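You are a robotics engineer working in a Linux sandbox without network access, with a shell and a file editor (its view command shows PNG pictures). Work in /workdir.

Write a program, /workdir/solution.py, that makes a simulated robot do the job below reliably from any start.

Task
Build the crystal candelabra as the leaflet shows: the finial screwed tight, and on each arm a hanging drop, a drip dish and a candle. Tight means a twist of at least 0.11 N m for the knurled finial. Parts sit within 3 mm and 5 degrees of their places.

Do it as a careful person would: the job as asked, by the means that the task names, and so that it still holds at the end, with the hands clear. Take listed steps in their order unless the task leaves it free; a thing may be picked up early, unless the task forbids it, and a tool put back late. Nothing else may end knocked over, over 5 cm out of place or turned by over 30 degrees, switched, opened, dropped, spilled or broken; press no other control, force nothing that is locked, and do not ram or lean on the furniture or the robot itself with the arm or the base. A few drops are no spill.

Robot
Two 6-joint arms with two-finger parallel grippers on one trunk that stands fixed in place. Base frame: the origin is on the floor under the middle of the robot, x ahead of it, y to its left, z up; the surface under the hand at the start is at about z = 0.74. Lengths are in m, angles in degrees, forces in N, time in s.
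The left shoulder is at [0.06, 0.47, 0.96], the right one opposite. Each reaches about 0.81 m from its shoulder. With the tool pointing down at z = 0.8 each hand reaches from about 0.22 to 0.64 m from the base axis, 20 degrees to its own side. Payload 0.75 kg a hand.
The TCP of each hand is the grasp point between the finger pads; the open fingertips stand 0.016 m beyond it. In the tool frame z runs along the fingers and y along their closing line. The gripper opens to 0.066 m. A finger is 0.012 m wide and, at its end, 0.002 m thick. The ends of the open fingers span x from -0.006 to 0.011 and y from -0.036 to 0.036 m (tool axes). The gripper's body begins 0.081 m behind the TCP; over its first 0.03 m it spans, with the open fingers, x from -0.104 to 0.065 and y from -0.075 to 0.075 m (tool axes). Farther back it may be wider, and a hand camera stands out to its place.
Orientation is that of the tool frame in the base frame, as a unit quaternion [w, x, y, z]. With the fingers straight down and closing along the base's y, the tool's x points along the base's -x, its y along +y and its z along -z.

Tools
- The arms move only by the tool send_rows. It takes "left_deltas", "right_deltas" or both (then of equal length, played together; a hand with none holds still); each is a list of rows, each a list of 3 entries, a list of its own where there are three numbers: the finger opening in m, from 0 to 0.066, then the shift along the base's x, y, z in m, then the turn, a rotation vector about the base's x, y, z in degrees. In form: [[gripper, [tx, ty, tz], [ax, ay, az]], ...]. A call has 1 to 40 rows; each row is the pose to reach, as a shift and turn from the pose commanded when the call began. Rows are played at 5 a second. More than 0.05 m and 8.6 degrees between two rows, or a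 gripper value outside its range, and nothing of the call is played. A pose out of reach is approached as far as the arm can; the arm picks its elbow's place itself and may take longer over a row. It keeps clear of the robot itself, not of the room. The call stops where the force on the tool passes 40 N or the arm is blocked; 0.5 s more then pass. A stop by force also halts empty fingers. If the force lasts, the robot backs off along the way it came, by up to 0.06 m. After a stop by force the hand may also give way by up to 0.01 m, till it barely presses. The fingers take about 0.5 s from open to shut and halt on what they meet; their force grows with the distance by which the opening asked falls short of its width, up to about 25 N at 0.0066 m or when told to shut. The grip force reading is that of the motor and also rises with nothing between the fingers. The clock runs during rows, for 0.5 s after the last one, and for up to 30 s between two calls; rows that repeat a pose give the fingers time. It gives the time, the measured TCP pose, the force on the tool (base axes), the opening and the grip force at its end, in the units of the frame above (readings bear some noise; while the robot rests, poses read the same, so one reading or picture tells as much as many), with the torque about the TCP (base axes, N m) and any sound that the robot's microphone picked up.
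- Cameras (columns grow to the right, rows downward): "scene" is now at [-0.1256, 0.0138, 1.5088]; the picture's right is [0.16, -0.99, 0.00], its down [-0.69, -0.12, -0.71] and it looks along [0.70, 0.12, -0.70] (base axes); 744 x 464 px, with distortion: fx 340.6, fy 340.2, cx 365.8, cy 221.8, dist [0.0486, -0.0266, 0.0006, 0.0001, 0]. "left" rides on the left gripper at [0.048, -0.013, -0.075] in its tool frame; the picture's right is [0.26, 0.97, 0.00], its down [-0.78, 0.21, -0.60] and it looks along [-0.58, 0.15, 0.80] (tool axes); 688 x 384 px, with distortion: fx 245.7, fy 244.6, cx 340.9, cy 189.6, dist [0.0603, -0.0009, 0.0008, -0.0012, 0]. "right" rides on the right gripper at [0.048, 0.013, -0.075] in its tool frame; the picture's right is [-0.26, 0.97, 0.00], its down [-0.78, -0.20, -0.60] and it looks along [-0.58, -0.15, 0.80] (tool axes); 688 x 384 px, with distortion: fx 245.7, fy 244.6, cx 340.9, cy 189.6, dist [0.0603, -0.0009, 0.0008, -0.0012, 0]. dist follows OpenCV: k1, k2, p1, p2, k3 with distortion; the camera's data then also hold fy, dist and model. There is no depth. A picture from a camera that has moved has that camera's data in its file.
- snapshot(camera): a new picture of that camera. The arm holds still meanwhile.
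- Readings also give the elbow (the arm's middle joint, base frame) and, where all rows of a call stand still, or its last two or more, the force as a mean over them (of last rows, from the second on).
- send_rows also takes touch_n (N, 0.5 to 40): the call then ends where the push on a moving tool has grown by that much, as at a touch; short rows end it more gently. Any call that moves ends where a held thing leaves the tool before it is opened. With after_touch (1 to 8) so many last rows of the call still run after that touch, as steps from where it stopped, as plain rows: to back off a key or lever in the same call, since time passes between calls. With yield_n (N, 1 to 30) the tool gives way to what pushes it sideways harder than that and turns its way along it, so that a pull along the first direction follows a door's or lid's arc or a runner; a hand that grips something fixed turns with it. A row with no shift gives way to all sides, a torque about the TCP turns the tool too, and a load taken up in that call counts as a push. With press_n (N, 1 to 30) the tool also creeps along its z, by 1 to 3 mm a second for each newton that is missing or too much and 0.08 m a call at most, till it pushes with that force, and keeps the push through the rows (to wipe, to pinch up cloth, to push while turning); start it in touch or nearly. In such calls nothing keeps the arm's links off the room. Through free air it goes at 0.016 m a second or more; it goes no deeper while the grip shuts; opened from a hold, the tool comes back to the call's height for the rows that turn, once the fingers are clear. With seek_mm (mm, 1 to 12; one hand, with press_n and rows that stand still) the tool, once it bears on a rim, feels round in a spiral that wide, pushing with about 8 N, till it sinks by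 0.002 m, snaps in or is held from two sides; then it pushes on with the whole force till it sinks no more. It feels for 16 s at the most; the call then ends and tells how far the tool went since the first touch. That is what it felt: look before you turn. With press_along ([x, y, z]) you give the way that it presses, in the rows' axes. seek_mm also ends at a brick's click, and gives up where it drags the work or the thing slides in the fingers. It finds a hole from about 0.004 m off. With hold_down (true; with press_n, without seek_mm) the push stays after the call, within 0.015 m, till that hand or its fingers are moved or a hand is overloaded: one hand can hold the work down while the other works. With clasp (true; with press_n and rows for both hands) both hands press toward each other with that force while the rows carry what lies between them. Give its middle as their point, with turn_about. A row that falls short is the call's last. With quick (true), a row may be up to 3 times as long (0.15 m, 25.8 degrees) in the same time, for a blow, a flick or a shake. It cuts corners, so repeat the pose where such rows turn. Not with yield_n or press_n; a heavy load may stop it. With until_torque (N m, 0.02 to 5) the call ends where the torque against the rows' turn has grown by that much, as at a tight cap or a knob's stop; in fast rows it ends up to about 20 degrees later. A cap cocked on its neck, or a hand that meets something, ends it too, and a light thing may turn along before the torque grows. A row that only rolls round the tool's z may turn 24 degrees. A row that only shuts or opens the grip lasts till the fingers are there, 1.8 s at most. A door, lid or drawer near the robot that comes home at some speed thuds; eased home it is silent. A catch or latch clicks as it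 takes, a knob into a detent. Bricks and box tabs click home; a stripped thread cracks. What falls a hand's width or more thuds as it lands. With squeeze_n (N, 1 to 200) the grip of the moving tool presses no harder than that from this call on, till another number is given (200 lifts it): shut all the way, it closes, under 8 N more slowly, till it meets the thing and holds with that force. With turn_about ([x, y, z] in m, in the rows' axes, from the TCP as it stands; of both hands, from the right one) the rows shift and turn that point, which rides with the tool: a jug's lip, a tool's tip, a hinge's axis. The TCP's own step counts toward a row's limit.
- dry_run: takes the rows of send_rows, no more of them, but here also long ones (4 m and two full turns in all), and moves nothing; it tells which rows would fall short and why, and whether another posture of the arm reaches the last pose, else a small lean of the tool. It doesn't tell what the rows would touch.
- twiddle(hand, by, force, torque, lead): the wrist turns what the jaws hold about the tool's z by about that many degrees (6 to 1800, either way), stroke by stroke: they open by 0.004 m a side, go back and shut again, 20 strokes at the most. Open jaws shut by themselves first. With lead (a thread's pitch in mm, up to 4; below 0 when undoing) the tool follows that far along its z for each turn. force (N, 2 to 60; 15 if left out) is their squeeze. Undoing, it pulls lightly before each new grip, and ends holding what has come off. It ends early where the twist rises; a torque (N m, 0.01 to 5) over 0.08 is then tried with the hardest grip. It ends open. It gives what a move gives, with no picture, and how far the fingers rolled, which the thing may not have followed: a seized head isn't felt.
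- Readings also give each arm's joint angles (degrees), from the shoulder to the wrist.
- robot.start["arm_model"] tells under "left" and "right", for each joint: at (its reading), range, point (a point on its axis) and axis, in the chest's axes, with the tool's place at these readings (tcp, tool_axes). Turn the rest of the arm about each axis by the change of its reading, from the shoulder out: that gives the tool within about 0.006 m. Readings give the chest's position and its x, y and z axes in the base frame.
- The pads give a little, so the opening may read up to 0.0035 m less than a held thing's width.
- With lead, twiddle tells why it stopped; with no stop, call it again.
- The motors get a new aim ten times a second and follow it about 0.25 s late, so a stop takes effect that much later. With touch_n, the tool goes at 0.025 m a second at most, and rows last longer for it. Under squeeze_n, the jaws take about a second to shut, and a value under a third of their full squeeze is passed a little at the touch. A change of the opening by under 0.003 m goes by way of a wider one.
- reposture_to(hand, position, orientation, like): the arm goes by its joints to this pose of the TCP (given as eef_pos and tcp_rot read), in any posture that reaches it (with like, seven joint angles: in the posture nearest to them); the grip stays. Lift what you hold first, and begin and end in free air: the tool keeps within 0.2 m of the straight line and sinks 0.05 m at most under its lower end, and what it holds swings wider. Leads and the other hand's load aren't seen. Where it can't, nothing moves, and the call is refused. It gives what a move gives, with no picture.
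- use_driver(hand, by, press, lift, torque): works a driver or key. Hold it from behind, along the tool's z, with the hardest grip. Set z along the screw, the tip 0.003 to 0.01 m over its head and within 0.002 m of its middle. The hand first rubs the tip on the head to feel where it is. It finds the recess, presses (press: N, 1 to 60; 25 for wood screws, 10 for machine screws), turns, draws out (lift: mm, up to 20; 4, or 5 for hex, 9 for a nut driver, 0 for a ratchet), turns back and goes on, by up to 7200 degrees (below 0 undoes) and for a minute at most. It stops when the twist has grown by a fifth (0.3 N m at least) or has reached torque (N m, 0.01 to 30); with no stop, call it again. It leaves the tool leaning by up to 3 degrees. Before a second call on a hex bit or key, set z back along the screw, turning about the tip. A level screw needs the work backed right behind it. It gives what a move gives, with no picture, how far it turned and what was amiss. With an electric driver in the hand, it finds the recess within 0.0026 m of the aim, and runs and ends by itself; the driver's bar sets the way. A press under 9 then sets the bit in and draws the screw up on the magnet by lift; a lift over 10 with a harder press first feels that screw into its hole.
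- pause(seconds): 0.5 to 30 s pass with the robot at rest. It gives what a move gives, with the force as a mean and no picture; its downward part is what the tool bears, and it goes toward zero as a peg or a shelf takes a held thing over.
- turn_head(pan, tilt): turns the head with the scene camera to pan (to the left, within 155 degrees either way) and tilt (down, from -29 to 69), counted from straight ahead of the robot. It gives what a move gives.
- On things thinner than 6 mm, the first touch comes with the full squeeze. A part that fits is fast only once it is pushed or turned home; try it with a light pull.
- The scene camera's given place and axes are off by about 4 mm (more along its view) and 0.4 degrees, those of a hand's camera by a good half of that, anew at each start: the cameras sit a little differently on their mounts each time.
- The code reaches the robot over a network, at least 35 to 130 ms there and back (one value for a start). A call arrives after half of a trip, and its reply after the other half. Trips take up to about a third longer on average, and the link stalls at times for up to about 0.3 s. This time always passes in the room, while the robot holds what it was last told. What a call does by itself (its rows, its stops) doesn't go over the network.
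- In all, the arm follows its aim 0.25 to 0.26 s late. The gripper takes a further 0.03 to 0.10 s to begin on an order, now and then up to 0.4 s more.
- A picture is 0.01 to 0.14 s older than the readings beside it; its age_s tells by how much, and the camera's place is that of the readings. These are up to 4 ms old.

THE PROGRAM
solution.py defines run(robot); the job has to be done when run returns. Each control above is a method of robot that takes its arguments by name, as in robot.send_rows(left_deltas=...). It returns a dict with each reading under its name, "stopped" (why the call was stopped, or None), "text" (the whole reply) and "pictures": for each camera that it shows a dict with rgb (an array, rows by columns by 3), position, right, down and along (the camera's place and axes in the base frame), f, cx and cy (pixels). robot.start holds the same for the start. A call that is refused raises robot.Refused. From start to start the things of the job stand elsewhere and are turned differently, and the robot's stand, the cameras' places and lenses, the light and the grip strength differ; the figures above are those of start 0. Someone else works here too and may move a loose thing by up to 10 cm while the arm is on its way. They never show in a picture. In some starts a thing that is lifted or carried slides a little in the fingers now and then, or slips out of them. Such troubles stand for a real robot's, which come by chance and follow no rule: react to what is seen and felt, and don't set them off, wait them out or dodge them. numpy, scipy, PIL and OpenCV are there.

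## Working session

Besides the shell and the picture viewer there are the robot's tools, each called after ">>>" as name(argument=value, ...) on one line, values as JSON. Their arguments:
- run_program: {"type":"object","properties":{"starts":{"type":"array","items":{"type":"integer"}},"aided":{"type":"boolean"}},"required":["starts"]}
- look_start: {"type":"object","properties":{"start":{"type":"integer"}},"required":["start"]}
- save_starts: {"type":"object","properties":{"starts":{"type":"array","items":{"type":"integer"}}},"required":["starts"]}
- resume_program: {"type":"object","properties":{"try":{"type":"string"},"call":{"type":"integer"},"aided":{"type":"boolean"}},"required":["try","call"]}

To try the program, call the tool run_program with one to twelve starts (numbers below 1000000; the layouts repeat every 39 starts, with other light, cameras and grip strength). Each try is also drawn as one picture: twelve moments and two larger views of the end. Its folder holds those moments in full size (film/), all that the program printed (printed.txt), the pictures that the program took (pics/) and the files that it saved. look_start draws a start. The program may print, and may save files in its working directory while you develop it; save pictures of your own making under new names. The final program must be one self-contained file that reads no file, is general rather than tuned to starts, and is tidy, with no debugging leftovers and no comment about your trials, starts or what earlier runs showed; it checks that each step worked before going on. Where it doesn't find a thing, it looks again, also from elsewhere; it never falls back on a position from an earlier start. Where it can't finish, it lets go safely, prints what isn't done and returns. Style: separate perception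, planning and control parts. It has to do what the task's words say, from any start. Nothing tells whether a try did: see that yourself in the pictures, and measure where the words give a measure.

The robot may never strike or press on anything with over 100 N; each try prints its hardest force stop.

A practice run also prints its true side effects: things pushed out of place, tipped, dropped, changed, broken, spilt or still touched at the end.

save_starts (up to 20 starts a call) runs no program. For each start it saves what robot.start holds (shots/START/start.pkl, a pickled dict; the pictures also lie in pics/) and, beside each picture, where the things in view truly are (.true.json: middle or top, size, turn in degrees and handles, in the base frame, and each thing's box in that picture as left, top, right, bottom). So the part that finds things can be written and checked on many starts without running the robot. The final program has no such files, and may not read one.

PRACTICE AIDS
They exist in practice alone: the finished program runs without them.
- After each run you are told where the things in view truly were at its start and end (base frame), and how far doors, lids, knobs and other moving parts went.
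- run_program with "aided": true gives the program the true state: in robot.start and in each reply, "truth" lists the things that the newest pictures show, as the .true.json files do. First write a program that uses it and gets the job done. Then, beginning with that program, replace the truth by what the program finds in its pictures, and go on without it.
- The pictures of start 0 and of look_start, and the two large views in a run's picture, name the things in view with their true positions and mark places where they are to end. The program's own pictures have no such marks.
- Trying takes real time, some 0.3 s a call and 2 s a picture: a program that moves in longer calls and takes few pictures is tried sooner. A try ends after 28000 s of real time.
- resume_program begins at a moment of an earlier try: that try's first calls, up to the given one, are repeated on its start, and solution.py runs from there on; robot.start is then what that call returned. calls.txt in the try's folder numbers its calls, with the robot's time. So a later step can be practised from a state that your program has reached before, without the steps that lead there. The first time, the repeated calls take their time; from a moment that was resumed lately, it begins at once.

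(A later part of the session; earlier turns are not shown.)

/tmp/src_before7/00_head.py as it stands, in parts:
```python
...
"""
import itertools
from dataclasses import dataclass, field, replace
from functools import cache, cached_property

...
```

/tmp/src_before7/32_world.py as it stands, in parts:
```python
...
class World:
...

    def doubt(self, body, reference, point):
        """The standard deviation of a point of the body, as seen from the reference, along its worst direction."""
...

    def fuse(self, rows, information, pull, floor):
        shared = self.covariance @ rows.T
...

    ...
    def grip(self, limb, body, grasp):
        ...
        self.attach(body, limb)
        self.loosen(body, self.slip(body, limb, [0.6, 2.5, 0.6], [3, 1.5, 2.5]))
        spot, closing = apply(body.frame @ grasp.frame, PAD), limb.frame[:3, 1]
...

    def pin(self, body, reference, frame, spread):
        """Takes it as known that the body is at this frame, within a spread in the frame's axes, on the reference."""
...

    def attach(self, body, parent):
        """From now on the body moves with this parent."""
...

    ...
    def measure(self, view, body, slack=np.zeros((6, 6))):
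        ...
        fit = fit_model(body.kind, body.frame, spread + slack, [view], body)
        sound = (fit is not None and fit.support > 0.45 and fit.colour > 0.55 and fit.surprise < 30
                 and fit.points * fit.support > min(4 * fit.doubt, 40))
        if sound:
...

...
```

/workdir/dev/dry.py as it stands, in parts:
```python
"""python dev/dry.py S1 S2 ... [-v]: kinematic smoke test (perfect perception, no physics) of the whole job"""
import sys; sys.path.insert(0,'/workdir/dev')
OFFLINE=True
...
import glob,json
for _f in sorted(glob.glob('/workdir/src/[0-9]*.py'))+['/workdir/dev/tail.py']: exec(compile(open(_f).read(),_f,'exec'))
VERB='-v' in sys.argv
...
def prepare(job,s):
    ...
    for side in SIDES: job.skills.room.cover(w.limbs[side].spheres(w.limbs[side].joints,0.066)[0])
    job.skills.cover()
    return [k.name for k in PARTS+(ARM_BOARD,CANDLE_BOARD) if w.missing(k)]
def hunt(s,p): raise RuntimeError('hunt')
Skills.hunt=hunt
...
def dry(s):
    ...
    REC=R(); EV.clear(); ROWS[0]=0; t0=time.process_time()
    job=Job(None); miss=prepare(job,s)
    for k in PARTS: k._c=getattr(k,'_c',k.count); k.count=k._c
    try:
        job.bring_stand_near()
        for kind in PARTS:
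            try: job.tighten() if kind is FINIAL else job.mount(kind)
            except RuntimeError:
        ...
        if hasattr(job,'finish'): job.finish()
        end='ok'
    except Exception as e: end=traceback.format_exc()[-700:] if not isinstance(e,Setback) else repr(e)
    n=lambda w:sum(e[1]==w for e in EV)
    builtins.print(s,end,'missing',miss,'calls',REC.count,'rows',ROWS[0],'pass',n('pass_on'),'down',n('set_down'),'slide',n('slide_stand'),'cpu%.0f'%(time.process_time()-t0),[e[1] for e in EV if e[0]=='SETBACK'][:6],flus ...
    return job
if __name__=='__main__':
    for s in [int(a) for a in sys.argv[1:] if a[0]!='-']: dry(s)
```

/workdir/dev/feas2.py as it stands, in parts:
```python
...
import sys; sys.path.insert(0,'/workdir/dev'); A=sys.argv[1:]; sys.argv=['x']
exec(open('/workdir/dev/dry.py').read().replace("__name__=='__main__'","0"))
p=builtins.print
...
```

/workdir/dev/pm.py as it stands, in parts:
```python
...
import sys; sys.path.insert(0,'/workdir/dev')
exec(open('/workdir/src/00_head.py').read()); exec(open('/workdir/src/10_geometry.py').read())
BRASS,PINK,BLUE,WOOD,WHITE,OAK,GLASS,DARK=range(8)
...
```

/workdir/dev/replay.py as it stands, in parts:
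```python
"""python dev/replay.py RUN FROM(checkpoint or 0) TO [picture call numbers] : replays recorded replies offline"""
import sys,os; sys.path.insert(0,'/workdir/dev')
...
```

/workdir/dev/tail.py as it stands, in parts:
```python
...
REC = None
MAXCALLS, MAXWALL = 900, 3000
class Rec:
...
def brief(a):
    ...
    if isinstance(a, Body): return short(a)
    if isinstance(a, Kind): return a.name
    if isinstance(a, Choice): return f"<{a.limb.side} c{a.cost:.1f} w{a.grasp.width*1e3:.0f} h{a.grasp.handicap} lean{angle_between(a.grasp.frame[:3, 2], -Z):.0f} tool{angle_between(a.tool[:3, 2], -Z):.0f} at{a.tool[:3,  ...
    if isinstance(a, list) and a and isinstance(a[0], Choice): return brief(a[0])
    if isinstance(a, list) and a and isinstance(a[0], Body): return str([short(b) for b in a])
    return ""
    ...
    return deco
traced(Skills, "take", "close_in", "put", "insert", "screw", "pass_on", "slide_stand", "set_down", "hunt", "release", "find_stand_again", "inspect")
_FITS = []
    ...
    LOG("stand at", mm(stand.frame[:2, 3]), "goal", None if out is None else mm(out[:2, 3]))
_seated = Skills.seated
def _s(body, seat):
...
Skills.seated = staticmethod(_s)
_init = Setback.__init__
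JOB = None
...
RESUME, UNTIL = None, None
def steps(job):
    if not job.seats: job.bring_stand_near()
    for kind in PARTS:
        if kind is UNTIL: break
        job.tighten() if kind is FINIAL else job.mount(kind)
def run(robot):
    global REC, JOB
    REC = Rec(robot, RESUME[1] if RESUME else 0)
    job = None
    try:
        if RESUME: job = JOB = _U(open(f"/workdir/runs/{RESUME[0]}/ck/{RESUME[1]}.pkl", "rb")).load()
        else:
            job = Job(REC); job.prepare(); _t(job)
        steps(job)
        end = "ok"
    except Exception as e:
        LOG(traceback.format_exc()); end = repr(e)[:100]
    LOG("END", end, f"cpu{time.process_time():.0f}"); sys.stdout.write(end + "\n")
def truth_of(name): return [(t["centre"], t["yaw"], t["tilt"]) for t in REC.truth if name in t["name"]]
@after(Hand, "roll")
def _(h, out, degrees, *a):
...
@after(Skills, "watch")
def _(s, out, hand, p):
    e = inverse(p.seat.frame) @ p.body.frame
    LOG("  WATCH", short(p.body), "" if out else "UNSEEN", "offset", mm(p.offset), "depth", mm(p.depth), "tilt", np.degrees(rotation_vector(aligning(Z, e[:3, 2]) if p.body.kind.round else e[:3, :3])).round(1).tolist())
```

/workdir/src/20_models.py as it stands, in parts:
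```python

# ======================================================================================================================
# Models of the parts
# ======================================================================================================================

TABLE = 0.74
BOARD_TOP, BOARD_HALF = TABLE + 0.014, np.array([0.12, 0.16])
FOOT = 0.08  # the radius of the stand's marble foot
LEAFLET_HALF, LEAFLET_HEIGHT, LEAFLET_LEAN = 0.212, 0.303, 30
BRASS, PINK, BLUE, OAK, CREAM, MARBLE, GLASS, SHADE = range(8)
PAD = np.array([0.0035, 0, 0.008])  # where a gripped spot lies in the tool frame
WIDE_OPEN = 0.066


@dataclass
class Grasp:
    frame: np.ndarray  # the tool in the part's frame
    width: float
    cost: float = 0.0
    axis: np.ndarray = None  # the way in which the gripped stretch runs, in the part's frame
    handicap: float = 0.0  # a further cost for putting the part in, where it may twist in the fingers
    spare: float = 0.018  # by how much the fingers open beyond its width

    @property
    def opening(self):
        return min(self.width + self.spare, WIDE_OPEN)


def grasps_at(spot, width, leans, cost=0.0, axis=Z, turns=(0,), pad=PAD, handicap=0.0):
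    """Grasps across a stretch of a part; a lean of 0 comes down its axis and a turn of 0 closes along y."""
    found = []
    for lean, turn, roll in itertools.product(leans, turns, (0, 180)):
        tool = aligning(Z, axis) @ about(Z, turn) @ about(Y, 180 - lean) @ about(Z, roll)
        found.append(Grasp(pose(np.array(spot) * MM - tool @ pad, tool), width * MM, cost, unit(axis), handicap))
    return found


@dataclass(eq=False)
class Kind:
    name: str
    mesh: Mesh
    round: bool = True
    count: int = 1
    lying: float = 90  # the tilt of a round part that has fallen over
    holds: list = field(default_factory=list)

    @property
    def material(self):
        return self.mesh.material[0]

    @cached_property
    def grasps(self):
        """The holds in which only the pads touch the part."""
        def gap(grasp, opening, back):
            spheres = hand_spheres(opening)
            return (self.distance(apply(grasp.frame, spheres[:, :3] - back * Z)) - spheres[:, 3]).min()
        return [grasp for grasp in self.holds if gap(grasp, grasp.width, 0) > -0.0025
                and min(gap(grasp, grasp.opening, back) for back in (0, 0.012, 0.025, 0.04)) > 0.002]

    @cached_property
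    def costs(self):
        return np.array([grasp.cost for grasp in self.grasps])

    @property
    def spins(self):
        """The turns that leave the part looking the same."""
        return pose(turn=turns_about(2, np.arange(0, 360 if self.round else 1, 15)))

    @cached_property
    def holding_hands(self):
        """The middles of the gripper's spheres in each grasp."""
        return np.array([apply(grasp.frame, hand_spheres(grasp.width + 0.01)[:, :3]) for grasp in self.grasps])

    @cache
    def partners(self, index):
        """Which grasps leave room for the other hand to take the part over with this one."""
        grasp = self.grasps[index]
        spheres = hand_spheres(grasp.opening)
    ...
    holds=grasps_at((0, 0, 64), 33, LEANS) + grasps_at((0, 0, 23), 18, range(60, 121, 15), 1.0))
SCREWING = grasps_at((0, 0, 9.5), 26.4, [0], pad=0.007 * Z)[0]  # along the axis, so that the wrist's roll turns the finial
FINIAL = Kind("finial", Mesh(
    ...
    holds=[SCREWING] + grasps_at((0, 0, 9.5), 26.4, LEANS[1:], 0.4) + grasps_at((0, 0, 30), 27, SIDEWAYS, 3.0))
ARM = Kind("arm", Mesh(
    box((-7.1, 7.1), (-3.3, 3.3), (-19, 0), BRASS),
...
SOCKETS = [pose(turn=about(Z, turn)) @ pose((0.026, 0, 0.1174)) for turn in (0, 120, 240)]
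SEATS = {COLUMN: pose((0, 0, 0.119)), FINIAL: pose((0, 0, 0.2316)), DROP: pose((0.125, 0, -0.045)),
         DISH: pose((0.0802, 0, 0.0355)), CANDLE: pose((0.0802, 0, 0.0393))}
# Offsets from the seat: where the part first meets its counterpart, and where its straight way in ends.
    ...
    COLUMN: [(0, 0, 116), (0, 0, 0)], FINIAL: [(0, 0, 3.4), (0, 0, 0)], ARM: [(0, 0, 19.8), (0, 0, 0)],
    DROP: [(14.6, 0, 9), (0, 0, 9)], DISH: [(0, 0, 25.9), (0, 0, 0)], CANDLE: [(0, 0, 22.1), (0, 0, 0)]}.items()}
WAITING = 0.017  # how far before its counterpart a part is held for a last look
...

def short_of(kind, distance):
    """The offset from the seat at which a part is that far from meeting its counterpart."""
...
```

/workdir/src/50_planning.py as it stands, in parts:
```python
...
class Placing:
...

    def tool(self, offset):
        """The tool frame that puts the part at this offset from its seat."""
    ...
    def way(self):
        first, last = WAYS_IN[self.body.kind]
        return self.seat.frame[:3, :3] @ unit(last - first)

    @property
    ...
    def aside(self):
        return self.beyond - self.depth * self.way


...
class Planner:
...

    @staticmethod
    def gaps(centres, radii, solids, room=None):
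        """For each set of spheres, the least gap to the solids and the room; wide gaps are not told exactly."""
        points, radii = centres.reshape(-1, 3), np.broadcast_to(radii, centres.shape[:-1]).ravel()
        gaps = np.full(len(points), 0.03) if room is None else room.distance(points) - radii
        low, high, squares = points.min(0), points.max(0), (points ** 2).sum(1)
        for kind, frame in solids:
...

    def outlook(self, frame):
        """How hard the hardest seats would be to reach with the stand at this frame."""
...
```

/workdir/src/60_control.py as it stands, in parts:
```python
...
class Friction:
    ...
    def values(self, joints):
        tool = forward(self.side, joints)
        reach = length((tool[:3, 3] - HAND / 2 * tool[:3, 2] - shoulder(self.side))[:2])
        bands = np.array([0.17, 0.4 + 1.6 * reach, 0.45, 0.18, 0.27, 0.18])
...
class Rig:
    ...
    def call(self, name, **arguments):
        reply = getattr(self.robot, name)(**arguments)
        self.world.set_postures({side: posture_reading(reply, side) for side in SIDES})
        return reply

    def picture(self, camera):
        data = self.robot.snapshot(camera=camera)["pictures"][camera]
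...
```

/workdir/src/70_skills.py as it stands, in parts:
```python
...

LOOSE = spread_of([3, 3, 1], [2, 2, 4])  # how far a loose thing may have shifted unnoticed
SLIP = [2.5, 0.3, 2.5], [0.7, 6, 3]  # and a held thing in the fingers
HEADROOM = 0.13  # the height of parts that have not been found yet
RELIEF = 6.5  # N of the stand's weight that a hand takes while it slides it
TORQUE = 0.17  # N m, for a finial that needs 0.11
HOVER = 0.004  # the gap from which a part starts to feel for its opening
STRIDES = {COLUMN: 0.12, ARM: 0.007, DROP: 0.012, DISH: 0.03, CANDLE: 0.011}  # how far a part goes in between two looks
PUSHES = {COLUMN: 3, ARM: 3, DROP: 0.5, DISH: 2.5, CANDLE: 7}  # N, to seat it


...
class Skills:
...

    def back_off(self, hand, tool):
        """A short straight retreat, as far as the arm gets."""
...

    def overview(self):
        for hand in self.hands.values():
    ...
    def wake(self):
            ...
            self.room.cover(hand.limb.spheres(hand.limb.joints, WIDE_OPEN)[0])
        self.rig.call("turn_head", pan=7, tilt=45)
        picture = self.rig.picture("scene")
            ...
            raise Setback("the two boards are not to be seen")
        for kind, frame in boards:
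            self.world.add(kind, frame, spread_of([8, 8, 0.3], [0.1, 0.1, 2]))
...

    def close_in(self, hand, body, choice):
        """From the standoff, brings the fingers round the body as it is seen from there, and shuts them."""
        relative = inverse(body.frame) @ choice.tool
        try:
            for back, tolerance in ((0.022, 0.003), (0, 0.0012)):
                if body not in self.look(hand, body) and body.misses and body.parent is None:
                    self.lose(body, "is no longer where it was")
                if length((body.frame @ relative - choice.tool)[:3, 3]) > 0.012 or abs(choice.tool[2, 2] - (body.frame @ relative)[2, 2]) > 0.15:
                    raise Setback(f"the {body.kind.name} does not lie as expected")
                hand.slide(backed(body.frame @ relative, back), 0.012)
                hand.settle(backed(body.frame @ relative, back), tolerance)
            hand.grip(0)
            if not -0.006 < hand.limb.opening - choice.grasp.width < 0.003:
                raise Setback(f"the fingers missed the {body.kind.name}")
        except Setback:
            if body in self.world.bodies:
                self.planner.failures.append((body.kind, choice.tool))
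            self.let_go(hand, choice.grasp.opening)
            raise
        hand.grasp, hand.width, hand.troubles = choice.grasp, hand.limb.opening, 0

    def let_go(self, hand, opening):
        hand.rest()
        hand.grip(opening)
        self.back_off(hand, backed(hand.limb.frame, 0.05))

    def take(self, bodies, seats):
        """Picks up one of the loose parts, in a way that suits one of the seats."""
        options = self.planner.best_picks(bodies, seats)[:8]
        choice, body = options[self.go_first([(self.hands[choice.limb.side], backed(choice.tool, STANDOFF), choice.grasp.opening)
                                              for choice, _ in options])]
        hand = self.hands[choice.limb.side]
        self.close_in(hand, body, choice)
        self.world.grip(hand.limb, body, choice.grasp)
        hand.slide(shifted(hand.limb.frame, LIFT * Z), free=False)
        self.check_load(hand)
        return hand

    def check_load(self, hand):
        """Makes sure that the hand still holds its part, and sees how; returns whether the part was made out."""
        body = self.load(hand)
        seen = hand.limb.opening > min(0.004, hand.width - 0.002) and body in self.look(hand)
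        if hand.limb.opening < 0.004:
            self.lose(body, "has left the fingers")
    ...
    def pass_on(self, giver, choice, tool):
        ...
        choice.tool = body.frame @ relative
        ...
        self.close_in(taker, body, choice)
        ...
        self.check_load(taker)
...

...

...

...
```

```bash
cd /workdir; cat > /tmp/e2.py <<'E'
import sys; sys.path.insert(0,'/workdir/dev')
from ed import edit
edit('src/20_models.py',
(('SCREWING = grasps_at','ARM = Kind("arm"'),'''SCREWING = grasps_at((0, 0, 9.5), 27.5, [0], pad=0.007 * Z)[0]  # along the axis, so that the wrist's roll turns the finial
FINIAL = Kind("finial", Mesh(
    lathe([(0, 0), (12, 0), (14, 2.2), (14, 15.8), (7.8, 19.7), (0, 19.7)], BRASS),
    lathe([(7.8, 19.7), (11.5, 25.5), (14, 32.2), (10.5, 39.5), (0, 50)], GLASS, sides=12)),
    holds=[SCREWING] + grasps_at((0, 0, 9.5), 27.5, LEANS[1:], 0.4) + grasps_at((0, 0, 32), 27, SIDEWAYS, 3.0))
'''),
("DROP: pose((0.125, 0, -0.045))","DROP: pose((0.1242, 0, -0.045))"),
("DROP: [(14.6, 0, 9), (0, 0, 9)]","DROP: [(15.4, 0, 7.5), (0, 0, 7.5)]"),
("CANDLE: pose((0.0802, 0, 0.0393))}","CANDLE: pose((0.0802, 0, 0.0388))}\nDROOP = pose(turn=about(Y, 2.2))  # how an arm comes to rest in its socket"),
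("CANDLE: [(0, 0, 22.1), (0, 0, 0)]","CANDLE: [(0, 0, 22.6), (0, 0, 0)]"))
edit('src/32_world.py',
(('    def pin(self','    def attach(self'),'''    def place(self, body, local, spread):
        """Forgets what was known of the body's place on its parent: it is now here, within a spread in its own axes."""
        body.local = local
        self.covariance[body.slots] = self.covariance[:, body.slots] = 0
        self.covariance[body.slots, body.slots] = turned_spread(spread, local[:3, :3])

'''),
(('    def doubt(self','    def fuse(self'),''),
('''fit.support > 0.45 and fit.colour > 0.55 and fit.surprise < 30
                 and''','''fit.support > 0.45 and fit.colour > 0.55 - 0.3 * ramp(fit.support, 0.68, 0.85)
                 and fit.surprise < 30 and'''),
('''    @staticmethod
    def slip(body, limb, shift, turn):
        """The spread of a slip in the fingers, given in the tool's axes at the pads, as loosen takes it."""
        carry = lever(body.middle - apply(limb.frame, PAD))
        return carry @ turned_spread(spread_of(shift, turn), limb.frame[:3, :3]) @ carry.T
''','''    @staticmethod
    def play(body, pivot, spread):
        """The spread of a movement of the body, given at a pivot frame and in its axes, as loosen takes it."""
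        carry = lever(body.middle - pivot[:3, 3])
        return carry @ turned_spread(spread, pivot[:3, :3]) @ carry.T
'''),
("self.slip(body, limb, [0.6, 2.5, 0.6], [3, 1.5, 2.5])","self.play(body, limb.frame @ pose(PAD), spread_of([0.6, 2.5, 0.6], [3, 1.5, 2.5]))"))
edit('src/50_planning.py',
(('@dataclass(eq=False)\nclass Seat','    def tool(self, offset)'),'''@dataclass(eq=False)
class Seat:
    """A place for a part on the stand or on an arm."""
    kind: Kind
    base: Body
    local: np.ndarray
    part: Body = None  # what was put there
    done: bool = False  # whether it has been seen to sit right
    mendings: int = 0
    penalty: float = 0.0

    @property
    def frame(self):
        return self.base.frame @ self.local

    @property
    def rest(self):
        """Where the part lies on the base once it is let go."""
        return self.local @ DROOP if self.kind is ARM else self.local

    @property
    def misfit(self):
        """How far the part's leading end is from its place, and by how many degrees the part leans."""
        error = inverse(self.rest) @ self.part.local
        return apply(error, TIPS[self.kind]) - TIPS[self.kind], angle_between(error[:3, 2], Z)

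    @property
    def filled(self):
        offset, lean = self.misfit
        return length(offset) < 0.004 and offset @ way_in(self.kind) > -0.0027 and lean < 6

    @property
    def empty(self):
        offset, lean = self.misfit
        return self.part.misses > 1 or length(offset) > length(WAYS_IN[self.kind][0]) + 0.006 or lean > 35


class Placing:
    """A held part on its way into a seat, as both are now believed to be."""

    def __init__(self, body, seat, tool):
        self.body, self.seat = body, seat
        turn = (inverse(seat.frame) @ tool @ body.local)[:3, :3]
        self.spin = pose(turn=aligning(turn[:, 2], Z) @ turn if body.kind.round else np.eye(3))

'''),
('''        first, last = WAYS_IN[self.body.kind]
        return self.seat.frame[:3, :3] @ unit(last - first)
''','''        return self.seat.frame[:3, :3] @ way_in(self.body.kind)
'''),
('''        return self.beyond - self.depth * self.way
''','''        """How far it is off its way in; a drop's stem may pass the fork at any height."""
        return (self.beyond - self.depth * self.way) * (1, 1, 0.4 if self.body.kind is DROP else 1)
'''),
('''    def outlook(self, frame):''','''    def mendings(self, seat):
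        """Ways to grip the part on a seat so as to work it in again, as (choice, part), the cheapest first."""
        kind, solids = seat.kind, [(body.kind, body.frame) for body in self.world.bodies if body is not seat.part]
        choices = [choice for limb in self.world.limbs.values()
                   for choice in self.placings(limb, kind, kind.grasps, [replace(seat, local=seat.part.local)], solids)]
        for choice in choices:
            choice.cost += self.grudge(choice, seat.part)
        return [(choice, seat.part) for choice in sorted(choices, key=lambda choice: choice.cost) if np.isfinite(choice.cost)]

    def outlook(self, frame):'''))
edit('src/20_models.py',
(('def short_of(kind, distance):','\n\n\n# ====='),'''def way_in(kind):
    first, last = WAYS_IN[kind]
    return unit(last - first)


def short_of(kind, distance):
    """The offset from the seat at which a part is that far from meeting its counterpart."""
    return WAYS_IN[kind][0] - distance * way_in(kind)'''))
edit('src/60_control.py',
('''        reply = getattr(self.robot, name)(**arguments)
''','''        try:
            reply = getattr(self.robot, name)(**arguments)
        except self.robot.Refused as refusal:
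            raise Setback(f"the robot refused a move ({refusal})") from refusal
'''),
('''        tool = forward(self.side, joints)
        self.rig.call("reposture_to"''','''        tool, self.command = forward(self.side, joints), self.limb.joints
        self.rig.call("reposture_to"'''))
edit('src/70_skills.py',
(('LOOSE = spread_of','HEADROOM ='),'''LOOSE = spread_of([3, 3, 1], [2, 2, 4])  # how far a loose thing may have shifted unnoticed
SLIP = spread_of([2.5, 0.3, 2.5], [0.7, 6, 3])  # a held thing in the fingers
ROCKING, AT_REST = spread_of(0.3, [2.5, 1.2, 1.2]), spread_of([0.4, 0.4, 0.2], [0.9, 0.4, 0.5])  # an arm in its socket
SEATED = {kind: spread_of([2 if kind is DROP else 0.7, 0.7, 1.5], 1.3) for kind in PARTS} | {ARM: AT_REST}  # a part that was put in
HEAD_POSES = (7, 45), (0, 55), (22, 42), (-12, 42)
'''),
('''PUSHES = {COLUMN: 3, ARM: 3, DROP: 0.5, DISH: 2.5, CANDLE: 7}  # N, to seat it
''','''FEELS = {COLUMN: 2, FINIAL: 2, ARM: 2, DROP: 0.8, DISH: 1.6, CANDLE: 2}  # N, to find the opening
PUSHES = {COLUMN: 3, ARM: 3, DROP: 0.7, DISH: 2, CANDLE: 4.5}  # N, to seat the part
'''),
(('    def back_off(self','    def overview(self'),'''    def approach(self, options):
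        """Goes to the standoff of the first of the options, each (choice, body), that has a free way, and returns it."""
        options = options[:8]
        try:
            return options[self.go_first([(self.hands[choice.limb.side], choice.standoff, choice.grasp.opening)
                                          for choice, _ in options])]
        except Setback:
            self.planner.failures += [(body.kind, choice.tool) for choice, body in options[::3]]
            raise

    def back_off(self, hand, shift):
        """A short straight retreat, as far as the arm gets."""
        for share in (1, 0.5):
            with suppress(Setback):
                return hand.slide(shifted(hand.limb.frame, share * shift), 0.014, free=False)
        hand.rest()

    # Looking

    def look(self, hand, *loose, pushed=None):
        """A picture from the hand's camera; held things, the named loose ones and a pushed arm may have shifted."""
        slacks = {body: LOOSE for body in loose}
        if pushed is not None and pushed.kind is ARM:
            slacks[pushed] = self.world.play(pushed, pushed.frame, ROCKING)
        slacks.update({body: self.world.play(body, body.parent.frame @ pose(PAD), SLIP) for body in self.world.bodies
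                       if isinstance(body.parent, Limb)})
        self.last_picture = self.rig.picture(hand.side)
        return self.world.observe(self.last_picture, slacks)

'''),
(('''        self.rig.call("turn_head", pan=7''','        for kind, frame in boards:'),'''        for pan, tilt in HEAD_POSES:
            self.rig.call("turn_head", pan=pan, tilt=tilt)
            self.world.cameras.pop("scene", None)
            picture = self.rig.picture("scene")
            view = self.world.view(picture)
            boards = find_boards(view)
            if boards:
                break
        else:
            raise Setback("the two boards are not to be seen")
        self.room.leaflet = find_leaflet(view)
'''),
(('    def close_in(self','    def check_load(self'),'''    def close_in(self, hand, body, choice):
        """From the standoff, brings the fingers round the body as it is seen from there, and shuts them."""
        relative = inverse(body.frame) @ choice.tool
        try:
            for back, tolerance in ((0.022, 0.003), (0, 0.0012)):
                if body not in self.look(hand, body) and body.misses and body.parent is None:
                    self.lose(body, "is no longer where it was")
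                tool = body.frame @ relative
                if length((tool - choice.tool)[:3, 3]) > 0.012 or abs((tool - choice.tool)[2, 2]) > 0.15:
                    raise Setback(f"the {body.kind.name} does not lie as expected")
                hand.slide(backed(tool, back, choice.way), 0.012)
                hand.settle(backed(tool, back, choice.way), tolerance)
            hand.grip(0)
            if not -0.006 < hand.limb.opening - choice.grasp.width < 0.003:
                raise Setback(f"the fingers missed the {body.kind.name}")
        except Setback:
            if body in self.world.bodies:
                self.planner.failures.append((body.kind, choice.tool))
            self.let_go(hand, choice.grasp.opening, choice.way)
            raise
        hand.grasp, hand.width, hand.troubles = choice.grasp, hand.limb.opening, 0

    def let_go(self, hand, opening, way=Z):
        hand.rest()
        hand.grip(opening)
        self.back_off(hand, -0.05 * hand.limb.frame[:3, :3] @ way)

    def seize(self, options):
        """Grips a thing by the first of these ways that is open; returns the hand and the choice."""
        choice, body = self.approach(options)
        hand = self.hands[choice.limb.side]
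        self.close_in(hand, body, choice)
        if body.kind is not STAND:
            self.world.grip(hand.limb, body, choice.grasp)
        return hand, choice

    def take(self, bodies, seats):
        """Picks up one of the loose parts, in a way that suits one of the seats."""
        hand, _ = self.seize(self.planner.best_picks(bodies, seats))
        hand.slide(shifted(hand.limb.frame, LIFT * Z), free=False)
        self.check_load(hand)

'''),
('''    def check_load(self, hand):''','''    def check_load(self, hand, pushed=None):'''),
('''and body in self.look(hand)
''','''and body in self.look(hand, pushed=pushed)
'''),
('''        self.go_first([(taker, backed(choice.tool, STANDOFF), choice.grasp.opening)])
        self.close_in(taker, body, choice)
        self.world.grip(taker.limb, body, choice.grasp)
''','''        self.seize([(choice, body)])
'''),
(('    def set_down(self','    def stroke(self'),'''    def set_down(self, hand, seats=()):
        """Puts the held part on a free spot."""
        body = self.load(hand)
        places = [tool @ body.local for tool in self.planner.resting_places(hand.limb, body, seats)]
        place = places[self.go_first([(hand, shifted(place, LIFT * Z) @ inverse(body.local), None) for place in places])]
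        hand.slide(shifted(place, 0.008 * Z) @ inverse(body.local))
        self.check_load(hand)
        hand.slide(shifted(place, -0.001 * Z) @ inverse(body.local), 0.003, free=False)
        self.world.attach(body, None)
        self.world.loosen(body, LOOSE)
        self.let_go(hand, min(hand.width + 0.018, WIDE_OPEN))
        self.look(hand, body)
        self.cover()

    def put(self, hand, choices):
        """Brings the held part onto the first of the seats that has a free way, and lets go of it."""
        body = self.load(hand)
        placings = [Placing(body, choice.seat, choice.tool) for choice in choices]
        placing = placings[self.go_first([(hand, placing.tool(short_of(body.kind, WAITING)), None) for placing in placings])]
        try:
            self.watch(hand, placing)
            self.enter(hand, placing)
            if body.kind is not FINIAL:
                self.insert(hand, placing)
        except Setback:
            placing.seat.penalty += 0.5
            if self.load(hand) is not None:
                self.withdraw(hand, placing)
            raise
        self.leave(hand, placing)

    def mend(self, seat):
        """Grips a part that is not home on its seat, and works it in again."""
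        seat.mendings += 1
        hand, _ = self.seize(self.planner.mendings(seat))
        placing, seat.part = Placing(seat.part, seat, hand.limb.frame), None
        with suppress(Setback):
            self.watch(hand, placing)
            self.insert(hand, placing)
        if self.load(hand) is not None:
            self.leave(hand, placing)

    def leave(self, hand, placing):
        """Lets go of a part on its seat, and looks at it."""
        body, seat = placing.body, placing.seat
        short = max(-placing.offset @ way_in(body.kind) - 0.002, 0)
        self.world.attach(body, seat.base)
        self.world.place(body, seat.rest @ pose(-short * way_in(body.kind)) @ placing.spin, SEATED[body.kind])
        seat.part, body.misses = body, 0
        self.unburden(seat.base)
        self.let_go(hand, min(hand.width + 0.018, WIDE_OPEN))
        seat.done = body in self.look(hand, body) and seat.filled

    def unburden(self, base):
        """An arm that is no longer pushed falls back to its rest."""
        if base.kind is ARM:
            self.world.place(base, min([socket @ DROOP for socket in SOCKETS], key=lambda rest: length(rest - base.local)), AT_REST)

    def watch(self, hand, placing, pushing=False):
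        """A look at the held part and its seat; returns whether the part was made out."""
        seen = self.check_load(hand, placing.seat.base if pushing else None)
        if placing.seat.base.root.misses > 1:
            raise Setback("the stand is no longer where it was")
        return seen

    def withdraw(self, hand, placing):
        """Takes the held part back along its way in."""
        kind = placing.body.kind
        if kind is DROP:
            self.back_off(hand, (WAYS_IN[kind][0, 2] - placing.offset[2]) * Z)
        self.back_off(hand, -placing.way * max(placing.depth + WAITING, 0))
        self.unburden(placing.seat.base)

    def enter(self, hand, placing):
        """Sets the part's leading end on its opening with a light push, and circles until it has slipped in."""
        kind, drift = placing.body.kind, np.zeros(3)
        for attempt in range(5):
            hand.slide(placing.tool(short_of(kind, HOVER)), free=not attempt)
            self.watch(hand, placing)
            if length(placing.aside) > 0.002:
                hand.slide(placing.tool(short_of(kind, HOVER)))
            descent = [placing.tool(short_of(kind, gap)) for gap in np.linspace(HOVER, 0, 4)[1:]]
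            radii = np.r_[0, np.linspace(0.6, 2.8 + 0.4 * attempt, 31), 1.5, 0] * MM
            tools = descent + list(shifted(descent[-1], spiral(placing.way, radii) - drift))
            forces = FEELS[kind] * np.r_[0, 0, 0, np.linspace(0.75, 1.25, 32), 1.5, 1.75]
            hand.press(tools, placing.tip, np.outer(forces, placing.way))
            self.watch(hand, placing, True)
            entered = length(placing.aside) < 0.003 + min(max(placing.depth - 0.003, 0), 0.005) and placing.depth > 0.0016
            if entered and (kind is not FINIAL or attempt > 1):
                return
            drift = np.clip(drift + 0.6 * placing.aside, -0.003, 0.003)
            if not self.lift_off(hand, placing) and kind is FINIAL:
                return
        raise Setback(f"the {kind.name} does not find its opening")

    def lift_off(self, hand, placing):
        """Draws the part back a little; returns whether it came along, which it does not once a thread holds it."""
        start, far = hand.limb.frame, max(placing.depth, 0.002) + HOVER
        hand.slide(shifted(start, -far * placing.way), free=False)
        self.unburden(placing.seat.base)
        return (start - hand.limb.frame)[:3, 3] @ placing.way > 0.55 * far

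    def insert(self, hand, placing):
        """Works the part in stride by stride, circling a little so that it does not jam, and pushes it onto its seat."""
        kind, stalls = placing.body.kind, 0
        full = length(np.subtract(*WAYS_IN[kind]))
        while True:
            start = min(placing.depth, full - 0.002)
            goal = full if full - start < 1.3 * STRIDES[kind] else start + STRIDES[kind]
            depths = np.linspace(start, goal, 10 + int((goal - start) / 0.006) + 9 * stalls)
            tools = np.array([placing.tool(short_of(kind, -depth)) for depth in depths])
            radii = (1.2 + 0.6 * stalls) * MM * np.minimum(np.arange(len(depths))[::-1] / 2, 1)
            forces = np.linspace(0.75 * FEELS[kind], PUSHES[kind] if goal == full else FEELS[kind], len(depths)) * (1 + stalls / 2)
            hand.press(shifted(tools, spiral(placing.way, radii)), placing.tip, np.outer(forces, placing.way))
            self.watch(hand, placing, True)
            stalls += placing.depth < start + 0.3 * (goal - start)
            if placing.depth > full - 0.0018 or stalls > 1 and placing.depth > full - 0.005:
                break
            if stalls > 2 or length(placing.aside) > 0.009:
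                raise Setback(f"the {kind.name} sticks on its way in")
        if kind is DROP:
            self.hang(hand, placing)

    def hang(self, hand, placing):
        """Lowers a drop onto its fork, against the end of the slot."""
        for _ in range(3):
            tools = [placing.tool(height * Z) for height in np.linspace(max(placing.offset[2], 0.002), 0, 7)]
            hand.press(tools, placing.tip, 0.5 * (placing.way - np.outer(np.linspace(0, 1, 7) ** 3, Z)))
            self.watch(hand, placing, True)
            if placing.offset[0] < 0.0022 and placing.offset[2] < 0.0025 and placing.body.frame[2, 2] > 0.99:
                return
        raise Setback("the drop does not come to hang")

    def screw(self, seat):
        """Runs the finial down with a light grip, stroke by stroke, and tightens it with a hard one."""
        finial, down = seat.part, False
        choice, _ = self.approach([(choice, finial) for choice in self.planner.screwings(finial)])
        hand = self.hands[choice.limb.side]
        try:
            self.look(hand, finial)
            hand.slide(backed(choice.tool, 0.015))
            self.look(hand, finial)
            if finial.misses > 1:
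                raise Setback("the finial is not on the rod")
            hand.slide(choice.tool)
            half = self.planner.roll_range(hand.limb, [finial])
            for _ in range(int(THREAD / PITCH * 1.6 * 180 / half) + 4):
                stopped = self.stroke(hand, finial, half, down)
                if down and stopped:
                    seat.local = shifted(SEATS[FINIAL], -THREAD * Z)
                    self.world.place(finial, shifted(finial.local, (seat.local - finial.local)[:3, 3] / 2), SEATED[FINIAL])
                    return
                down = stopped
            raise Setback("the finial does not get tight")
        finally:
            seat.done = False
            self.let_go(hand, 0.045)

'''),
(('    def confirm(self','        held, pull = hand.limb.frame'),'''    def confirm(self, seat):
        """Looks from two sides whether the part sits where it belongs; a part that has fallen off is lost."""
        body = seat.part
        self.inspect(body.middle, 0.2, 2, [], body)
        if seat.empty:
            seat.part = None
            self.lose(body, "has come off")
        return seat.filled

    def slide_stand(self, stand, goal, holds):
        """Draws the stand over the table by its stem."""
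        hand, choice = self.seize(holds)
'''))
edit('src/00_head.py',("import itertools\n","import itertools\nfrom contextlib import suppress\n"))
open('/workdir/src/80_job.py','w').write('''

# ======================================================================================================================
# The job
# ======================================================================================================================


class Job:
    """The leaflet's steps in their order. Each move is chosen anew from what is then known, so a setback undoes little."""
    SETBACKS, MOVES = 12, 40  # allowed between two parts that get done

    def __init__(self, robot):
        self.skills = Skills(robot)
        self.world, self.planner = self.skills.world, self.skills.planner
        self.known_seats, self.passes, self.slides = {}, 0, 0
        self.site_ready = self.tight = self.checked = False

    @property
    def stand(self):
        return self.world.all(STAND)[0]

    def seats(self, kind):
        bases = [self.stand] if kind in (COLUMN, FINIAL, ARM) else [seat.part for seat in self.seats(ARM) if seat.part]
        places = SOCKETS if kind is ARM else [SEATS[kind]]
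        return [seat for base in bases
                for seat in self.known_seats.setdefault((kind, base), [Seat(kind, base, place) for place in places])]

    def undone(self):
        """How many parts of each kind are not known to sit right."""
        counts = {kind: kind.count - sum(seat.done for seat in self.seats(kind)) if self.world.all(STAND) else kind.count
                  for kind in PARTS}
        counts[FINIAL] |= not self.tight
        return {kind: count for kind, count in counts.items() if count}

    def holder(self):
        return next((hand for hand in self.skills.hands.values() if self.skills.load(hand) is not None), None)

    def build(self):
        least, moves, setbacks = np.inf, 0, 0
        while self.undone() or not self.checked:
            if sum(self.undone().values()) < least:
                least, moves, setbacks = sum(self.undone().values()), 0, 0
            if moves == self.MOVES or setbacks == self.SETBACKS:
                raise Setback("the next step failed too often")
            moves += 1
            try:
                self.take_stock()
                self.move()
            except Setback as setback:
                print(f"Trying again, as {setback}.")
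                setbacks += 1
                for hand in self.skills.hands.values():
                    hand.troubles += 1

    def take_stock(self):
        """Notices parts that have left a hand or a seat and things that were moved, and looks for lost ones."""
        for hand in self.skills.hands.values():
            if self.skills.load(hand) is not None and hand.limb.opening < hand.width - 0.002:
                self.skills.check_load(hand)
        if self.stand.misses:
            self.skills.find_stand_again(self.stand)
            self.planner.site, self.site_ready = None, False
        for body in self.planner.loose(*PARTS):
            if body.misses > 1:
                self.skills.forget(body)
        if self.skills.lost_at and self.holder() is None:
            self.skills.hunt([])
        if self.planner.site is None:
            self.planner.site, self.slides = self.planner.stand_goal(self.stand), 0

    def move(self):
        if not self.site_ready:
            self.prepare_site()
        elif self.undone():
            self.work_on(next(iter(self.undone())))
        else:
            self.check_all()

    def prepare_site(self):
        """One move toward having the stand where the hands reach all round it, with no parts lying under its arms."""
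        planner, stand = self.planner, self.stand
        if self.holder() is not None:
            return self.skills.set_down(self.holder())
        if self.slides > 3 or length((planner.site - stand.frame)[:2, 3]) < 0.015:
            planner.site = stand.frame
        obstacles = planner.in_the_way(stand, planner.site) or planner.overshadowed()
        if planner.site is not stand.frame and not obstacles:
            obstacles = planner.hindrances(lambda solids: min_cost(planner.stand_holds(stand, solids)), [stand])
            if not obstacles:
                self.slides += 1
                return self.skills.slide_stand(stand, planner.site, planner.stand_holds(stand, planner.solids()))
        if obstacles:
            self.fetch(obstacles[:1], [])
        else:
            self.site_ready = True

    def work_on(self, kind):
        """One move toward getting a kind of part mounted."""
        hand, free = self.holder(), [seat for seat in self.seats(kind) if seat.part is None]
        doubtful = [seat for seat in self.seats(kind) if seat.part is not None and not seat.done]
        if hand is not None and self.skills.load(hand).kind is kind:
            self.deliver(hand, free)
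        elif hand is not None:
            self.skills.set_down(hand)
        elif doubtful:
            self.settle(doubtful[0])
        elif not free:
            self.skills.screw(self.seats(FINIAL)[0])
            self.tight = True
        elif self.planner.loose(kind):
            self.fetch(self.planner.loose(kind), free)
        else:
            self.skills.hunt([])
            if not self.planner.loose(kind):
                raise Setback(f"no loose {kind.name} was in sight")

    def fetch(self, bodies, seats):
        """Takes up one of these parts, or first one that is in their way."""
        hindrances = self.planner.hindering(bodies)
        if hindrances:
            self.skills.take(hindrances[-1:], [])
        else:
            self.skills.take(bodies, seats)
        self.passes = 0

    def deliver(self, hand, seats):
        """Puts the held part in, or changes the grasp on it by handing it over or setting it down."""
        body, solids = self.skills.load(hand), self.planner.solids(hand.limb)
        grasp = replace(hand.grasp, frame=inverse(body.local), cost=0, spare=0.018)
        choices = [self.planner.placings(hand.limb, body.kind, [grasp], [seat], solids)[0] for seat in seats]
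        choices = sorted([choice for choice in choices if np.isfinite(choice.cost)], key=lambda choice: choice.cost)
        direct = choices[0].cost + 1.5 * hand.troubles if choices and hand.troubles < 4 else np.inf
        if direct > HANDOVER_COST + 1 and hand.troubles < 5 and self.passes < 3:
            worth = self.planner.worth(body.kind, seats, solids, int(self.passes < 2))[self.planner.other(hand.limb)]
            plan = self.planner.handover(hand.limb, body, worth) if direct > HANDOVER_COST + worth.min() else None
            if plan is not None and direct > HANDOVER_COST + plan[0].cost - 1:
                self.skills.pass_on(hand, *plan)
                self.passes += 1
                return
        if np.isfinite(direct):
            self.skills.put(hand, choices)
        else:
            self.skills.set_down(hand, seats)
            raise Setback(f"the {body.kind.name} had to be set down")

    def settle(self, seat):
        """Looks again at a part that was not seen to sit right, and works it in again if need be."""
        if self.skills.confirm(seat) or seat.kind is FINIAL and not self.tight:
            seat.done = True
        elif seat.mendings == 2:
            print(f"A {seat.kind.name} goes in no farther; it may not sit quite right.")
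            seat.done = True
        elif seat.kind is FINIAL:
            seat.mendings, seat.done, self.tight = seat.mendings + 1, True, False
        else:
            self.skills.mend(seat)

    def check_all(self):
        """A last look round the candelabra; whatever does not show where it belongs gets a closer one."""
        for arm in [seat.part for seat in self.seats(ARM)]:
            seats = [seat for kind in PARTS for seat in self.seats(kind) if arm in (seat.base, seat.part)]
            self.skills.inspect(apply(arm.frame, SEATS[DISH][:3, 3]), 0.22, 2, [], *[seat.part for seat in seats])
            for seat in seats:
                seat.done = seat.mendings == 2 or seat.filled and not seat.part.misses
        self.checked = True

    def wind_up(self):
        """Sets down what is still held, and takes both hands clear."""
        for _ in range(3):
            with suppress(Setback):
                if self.holder() is not None:
                    self.skills.set_down(self.holder())
                for hand in self.skills.hands.values():
                    self.skills.park(hand)
                return


def run(robot):
    job = Job(robot)
    try:
        job.skills.hunt([job.skills.wake()])
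        job.build()
        print("The candelabra is built.")
    except Setback as setback:
        print(f"Stopped, as {setback}. Not done:", ", ".join(f"{count} x {kind.name}" for kind, count in job.undone().items()))
    job.wind_up()
''')
edit('dev/tail.py',
('"set_down", "hunt", "release", "find_stand_again", "inspect")','"set_down", "hunt", "leave", "find_stand_again", "inspect", "mend", "hang", "confirm")'),
('    if isinstance(a, Kind): return a.name\n','    if isinstance(a, Kind): return a.name\n    if isinstance(a, Placing): return short(a.body)\n    if isinstance(a, Seat): return short(a.part) if a.part else ""\n'),
("at{a.tool[:3, 3].round(3).tolist()}>","at{a.tool[:3, 3].round(3).tolist()}{' TIGHT' * (a.grasp.spare < .018)}{' ABOVE' * (a.way is not Z)}>"),
(('_seated = Skills.seated','_init = Setback'),'''def _seat(seat):
    if seat.part: LOG("  seated?", short(seat.part), mm(seat.misfit[0]), f"lean {seat.misfit[1]:.1f} misses", seat.part.misses, seat.filled)
@after(Skills, "leave")
def _(s, out, hand, p): _seat(p.seat)
@after(Skills, "confirm")
def _(s, out, seat): _seat(seat)
@after(Job, "check_all")
def _(job, out): [_seat(seat) for kind in PARTS for seat in job.seats(kind)]
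@after(Skills, "lift_off")
def _(s, out, *a): LOG("  came along", out)
'''),
(('def steps(job):','def truth_of'),'''def steps(job):
    if UNTIL: job.undone = lambda f=job.undone: {k: n for k, n in f().items() if PARTS.index(k) < PARTS.index(UNTIL)}; job.checked = True
    job.build()
def run(robot):
    global REC, JOB
    REC = Rec(robot, RESUME[1] if RESUME else 0)
    job = None
    try:
        if RESUME: job = JOB = _U(open(f"/workdir/runs/{RESUME[0]}/ck/{RESUME[1]}.pkl", "rb")).load()
        else:
            job = Job(REC); job.skills.hunt([job.skills.wake()])
        steps(job)
        end = "ok"
    except Exception as e:
        LOG(traceback.format_exc()); end = repr(e)[:100]
    try: job.wind_up(); REC.snapshot(camera="scene")
    except Exception as e: LOG(traceback.format_exc())
    LOG("END", end, f"cpu{time.process_time():.0f}"); sys.stdout.write(end + "\\n")
'''),
('def _(s, out, hand, p):\n    e = inverse(p.seat.frame)','def _(s, out, hand, p, *a):\n    e = inverse(p.seat.frame)'),
("MAXCALLS, MAXWALL = 900, 3000","MAXCALLS, MAXWALL = 1050, 4200"))
edit('dev/replay.py',("job.prepare()","job.skills.hunt([job.skills.wake()])"))
edit('dev/dry.py',
(("        job.bring_stand_near()","        end='ok'"),'''        for k in PARTS:
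            if job.world.missing(k): k.count-=job.world.missing(k)
        if ARM.count<3 or not COLUMN.count or not FINIAL.count: raise Setback('unknown parts')
        job.build(); job.wind_up()
'''),
("    job=Job(None); miss=prepare(job,s)\n    for k in PARTS: k._c=getattr(k,'_c',k.count); k.count=k._c\n","    for k in PARTS: k._c=getattr(k,'_c',k.count); k.count=k._c\n    job=Job(None); miss=prepare(job,s)\n"),
("    job.skills.cover()\n    return [k","    job.skills.cover(); job.skills.room.leaflet=pickle.load(open('/workdir/dev/leaflets.pkl','rb'))[s]\n    return [k"),
("def hunt(s,p): raise RuntimeError('hunt')","Skills.lift_off=lambda s,h,p:False\ndef hunt(s,p): raise RuntimeError('hunt')"),
("'slide',n('slide_stand')","'slide',n('slide_stand'),'tight',sum('TIGHT' in str(e) for e in EV),'maxcost',max([float(str(e).split(' c')[-1].split()[0]) for e in EV if e[1]=='close_in' and 0]+[0])"),
(",'maxcost',max([float(str(e).split(' c')[-1].split()[0]) for e in EV if e[1]=='close_in' and 0]+[0])",""))
E
python /tmp/e2.py; export OMP_NUM_THREADS=1 OPENBLAS_NUM_THREADS=1; (timeout 500 python dev/dry.py 2 6 9 > /tmp/d1.txt 2>&1 &  timeout 500 python dev/dry.py 12 14 16 > /tmp/d2.txt 2>&1; wait); cat /tmp/d1.txt /tmp/d2.txt
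```

```text
2 ok missing [] calls 443 rows 3968 pass 3 down 0 slide 0 tight 1 cpu101 []
6 ok missing [] calls 476 rows 4192 pass 3 down 1 slide 1 tight 1 cpu68 []
9 ok missing [] calls 500 rows 4327 pass 5 down 1 slide 1 tight 0 cpu85 []
12 ok missing [] calls 486 rows 4247 pass 5 down 1 slide 0 tight 1 cpu92 ['no arm finds a free way there', 'no arm finds a free way there', 'no arm finds a free way there']
14 ok missing [] calls 507 rows 4371 pass 6 down 2 slide 0 tight 2 cpu150 ['no arm finds a free way there', 'no arm finds a free way there', 'no arm finds a free way there', 'no arm finds a free way there']
16 ok missing [] calls 533 rows 4561 pass 6 down 2 slide 1 tight 1 cpu108 ['the left arm finds no free way', 'no arm finds a free way there']
```

```bash
cd /workdir; export OMP_NUM_THREADS=1 OPENBLAS_NUM_THREADS=1; (nohup python dev/dry.py 0 1 3 4 5 7 8 10 11 13 15 17 18 19 20 21 22 23 24 25 26 27 28 29 30 31 32 33 34 35 36 37 38 > /tmp/dall.txt 2>&1 &); timeout 400 python dev/dry.py 12 -v > /tmp/d12.txt; grep -B3 -A4 SETBACK /tmp/d12.txt | cut -c1-200 | head -50
```

```text
[419]   grip 0.0 -> 19.0 None
[420]   slide err [0.0, 0.0, 0.0] 0.0deg F None
[421] > put right <right c0.7 w20 h0.0 lean30 tool30 at[0.316, 0.125, 0.961]> cpu64
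[421] SETBACK no arm finds a free way there
[421] > put right <right c0.7 w20 h0.0 lean30 tool30 at[0.316, 0.125, 0.961]> cpu70
[421] SETBACK no arm finds a free way there
[421] > put right <right c0.7 w20 h0.0 lean30 tool30 at[0.316, 0.125, 0.961]> cpu77
[421] SETBACK no arm finds a free way there
[421] > pass_on right <left c2.3 w21 h0.0 lean75 tool28 at[0.348, -0.076, 1.005]>  cpu85
[424] > close_in left cand15 <left c2.3 w21 h0.0 lean75 tool28 at[0.348, -0.076, 1.005]> cpu85
[426]   slide err [0.0, 0.0, 0.0] 0.0deg F None
[428]   slide err [0.0, 0.0, 0.0] 0.0deg F None
```

```bash
cd /workdir; export OMP_NUM_THREADS=1 OPENBLAS_NUM_THREADS=1; cat > dev/grab.py <<'E'
"""python dev/grab.py S.. : dry run, pickles the job at each route failure to /tmp/rf"""
import sys; sys.path.insert(0,'/workdir/dev'); A=sys.argv[1:]; sys.argv=['x']
exec(open('/workdir/dev/dry.py').read().replace("__name__=='__main__'","0"))
os.makedirs('/tmp/rf',exist_ok=True)
_r=Planner.route; N=[0,None]
def r(p,limb,goal,opening):
    out=_r(p,limb,goal,opening)
    if out is None and N[1]!=REC.count:
        N[1]=REC.count; _P(open(f'/tmp/rf/{N[0]}_{REC.count}.pkl','wb')).dump((p,limb,goal,opening))
    return out
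Planner.route=r
for s in A: N[0]=s; dry(int(s))
E
cat > dev/rf.py <<'E'
import sys; sys.path.insert(0,'/workdir/dev'); A=sys.argv[1:]; sys.argv=['x']
exec(open('/workdir/dev/dry.py').read().replace("__name__=='__main__'","0"))
for f in A or sorted(glob.glob('/tmp/rf/*')):
    p,limb,goal,opening=_U(open(f,'rb')).load(); rnd=np.random.default_rng(0); t=time.time()
    g=p.travel_gaps(limb,np.array([limb.joints,goal]),opening); held=p.held_by(limb)
    tr=[p.way_out(limb,e,opening,rnd) for e in (limb.joints,goal)]
    path=p.route(limb,goal,opening)
    builtins.print(f[8:],limb.side,held and held.kind.name,mm(g),limb.joints.round(),goal.round(),[np.rint(p.travel_gaps(limb,x,opening)*1e3).astype(int).tolist() if len(x) else [] for x in tr],None if path is None else len(path),'%.1fs'%(time.time()-t))
E
timeout 560 python dev/grab.py 12 14 16; python dev/rf.py; cat /tmp/dall.txt
```

```text
12 ok missing [] calls 486 rows 4247 pass 5 down 1 slide 0 tight 1 cpu95 ['no arm finds a free way there', 'no arm finds a free way there', 'no arm finds a free way there']
14 ok missing [] calls 507 rows 4371 pass 6 down 2 slide 0 tight 2 cpu120 ['no arm finds a free way there', 'no arm finds a free way there', 'no arm finds a free way there', 'no arm finds a free way there']
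16 ok missing [] calls 533 rows 4561 pass 6 down 2 slide 1 tight 1 cpu105 ['the left arm finds no free way', 'no arm finds a free way there']
12_421.pkl right candle [23.6, 11.7] [ 14.  35.  80.  33.  61. -89.] [68. 44. 39. -6. 68.  7.] [[26, 31], [17, 24, 32]] None 8.2s
14_266.pkl left drop [53.9, 11.7] [ 59.  42.  56.  12.  56. -10.] [   7.   52.   82.   91.   69. -130.] [[], [18, 24, 29]] None 7.8s
16_35.pkl left None [10.1, 84.2] [ 67.  34. 109. -68.  62. -43.] [ -1. -36. 115.  -1.  91.   8.] [[14, 18, 19, 18, 18, 16, 18, 22], []] None 1.1s
16_493.pkl right candle [23.6, 11.8] [  34.   47.   84.  128.   36. -143.] [ 76.  57.  37. -66.  28.  67.] [[26, 31], [17, 24, 30]] None 10.7s
0 Setback('the next step failed too often') missing [] calls 315 rows 2967 pass 4 down 4 slide 1 tight 0 cpu27 ['no arm finds a free way there', 'no arm finds a free way there', 'no arm finds a free way there', 'no arm finds a free way there', 'no arm finds a free way there', 'no arm finds a free way there']
1 ok missing [] calls 469 rows 4259 pass 5 down 0 slide 0 tight 0 cpu103 []
3 ok missing [] calls 455 rows 4089 pass 4 down 0 slide 0 tight 0 cpu60 []
4 Setback('the next step failed too often') missing [] calls 314 rows 2783 pass 4 down 4 slide 1 tight 0 cpu23 ['no arm finds a free way there', 'no arm finds a free way there', 'no arm finds a free way there', 'no arm finds a free way there', 'no arm finds a free way there', 'no arm finds a free way there']
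5 ok missing [] calls 456 rows 4049 pass 4 down 0 slide 0 tight 0 cpu50 []
7 ok missing [] calls 441 rows 3901 pass 3 down 0 slide 0 tight 0 cpu97 []
```

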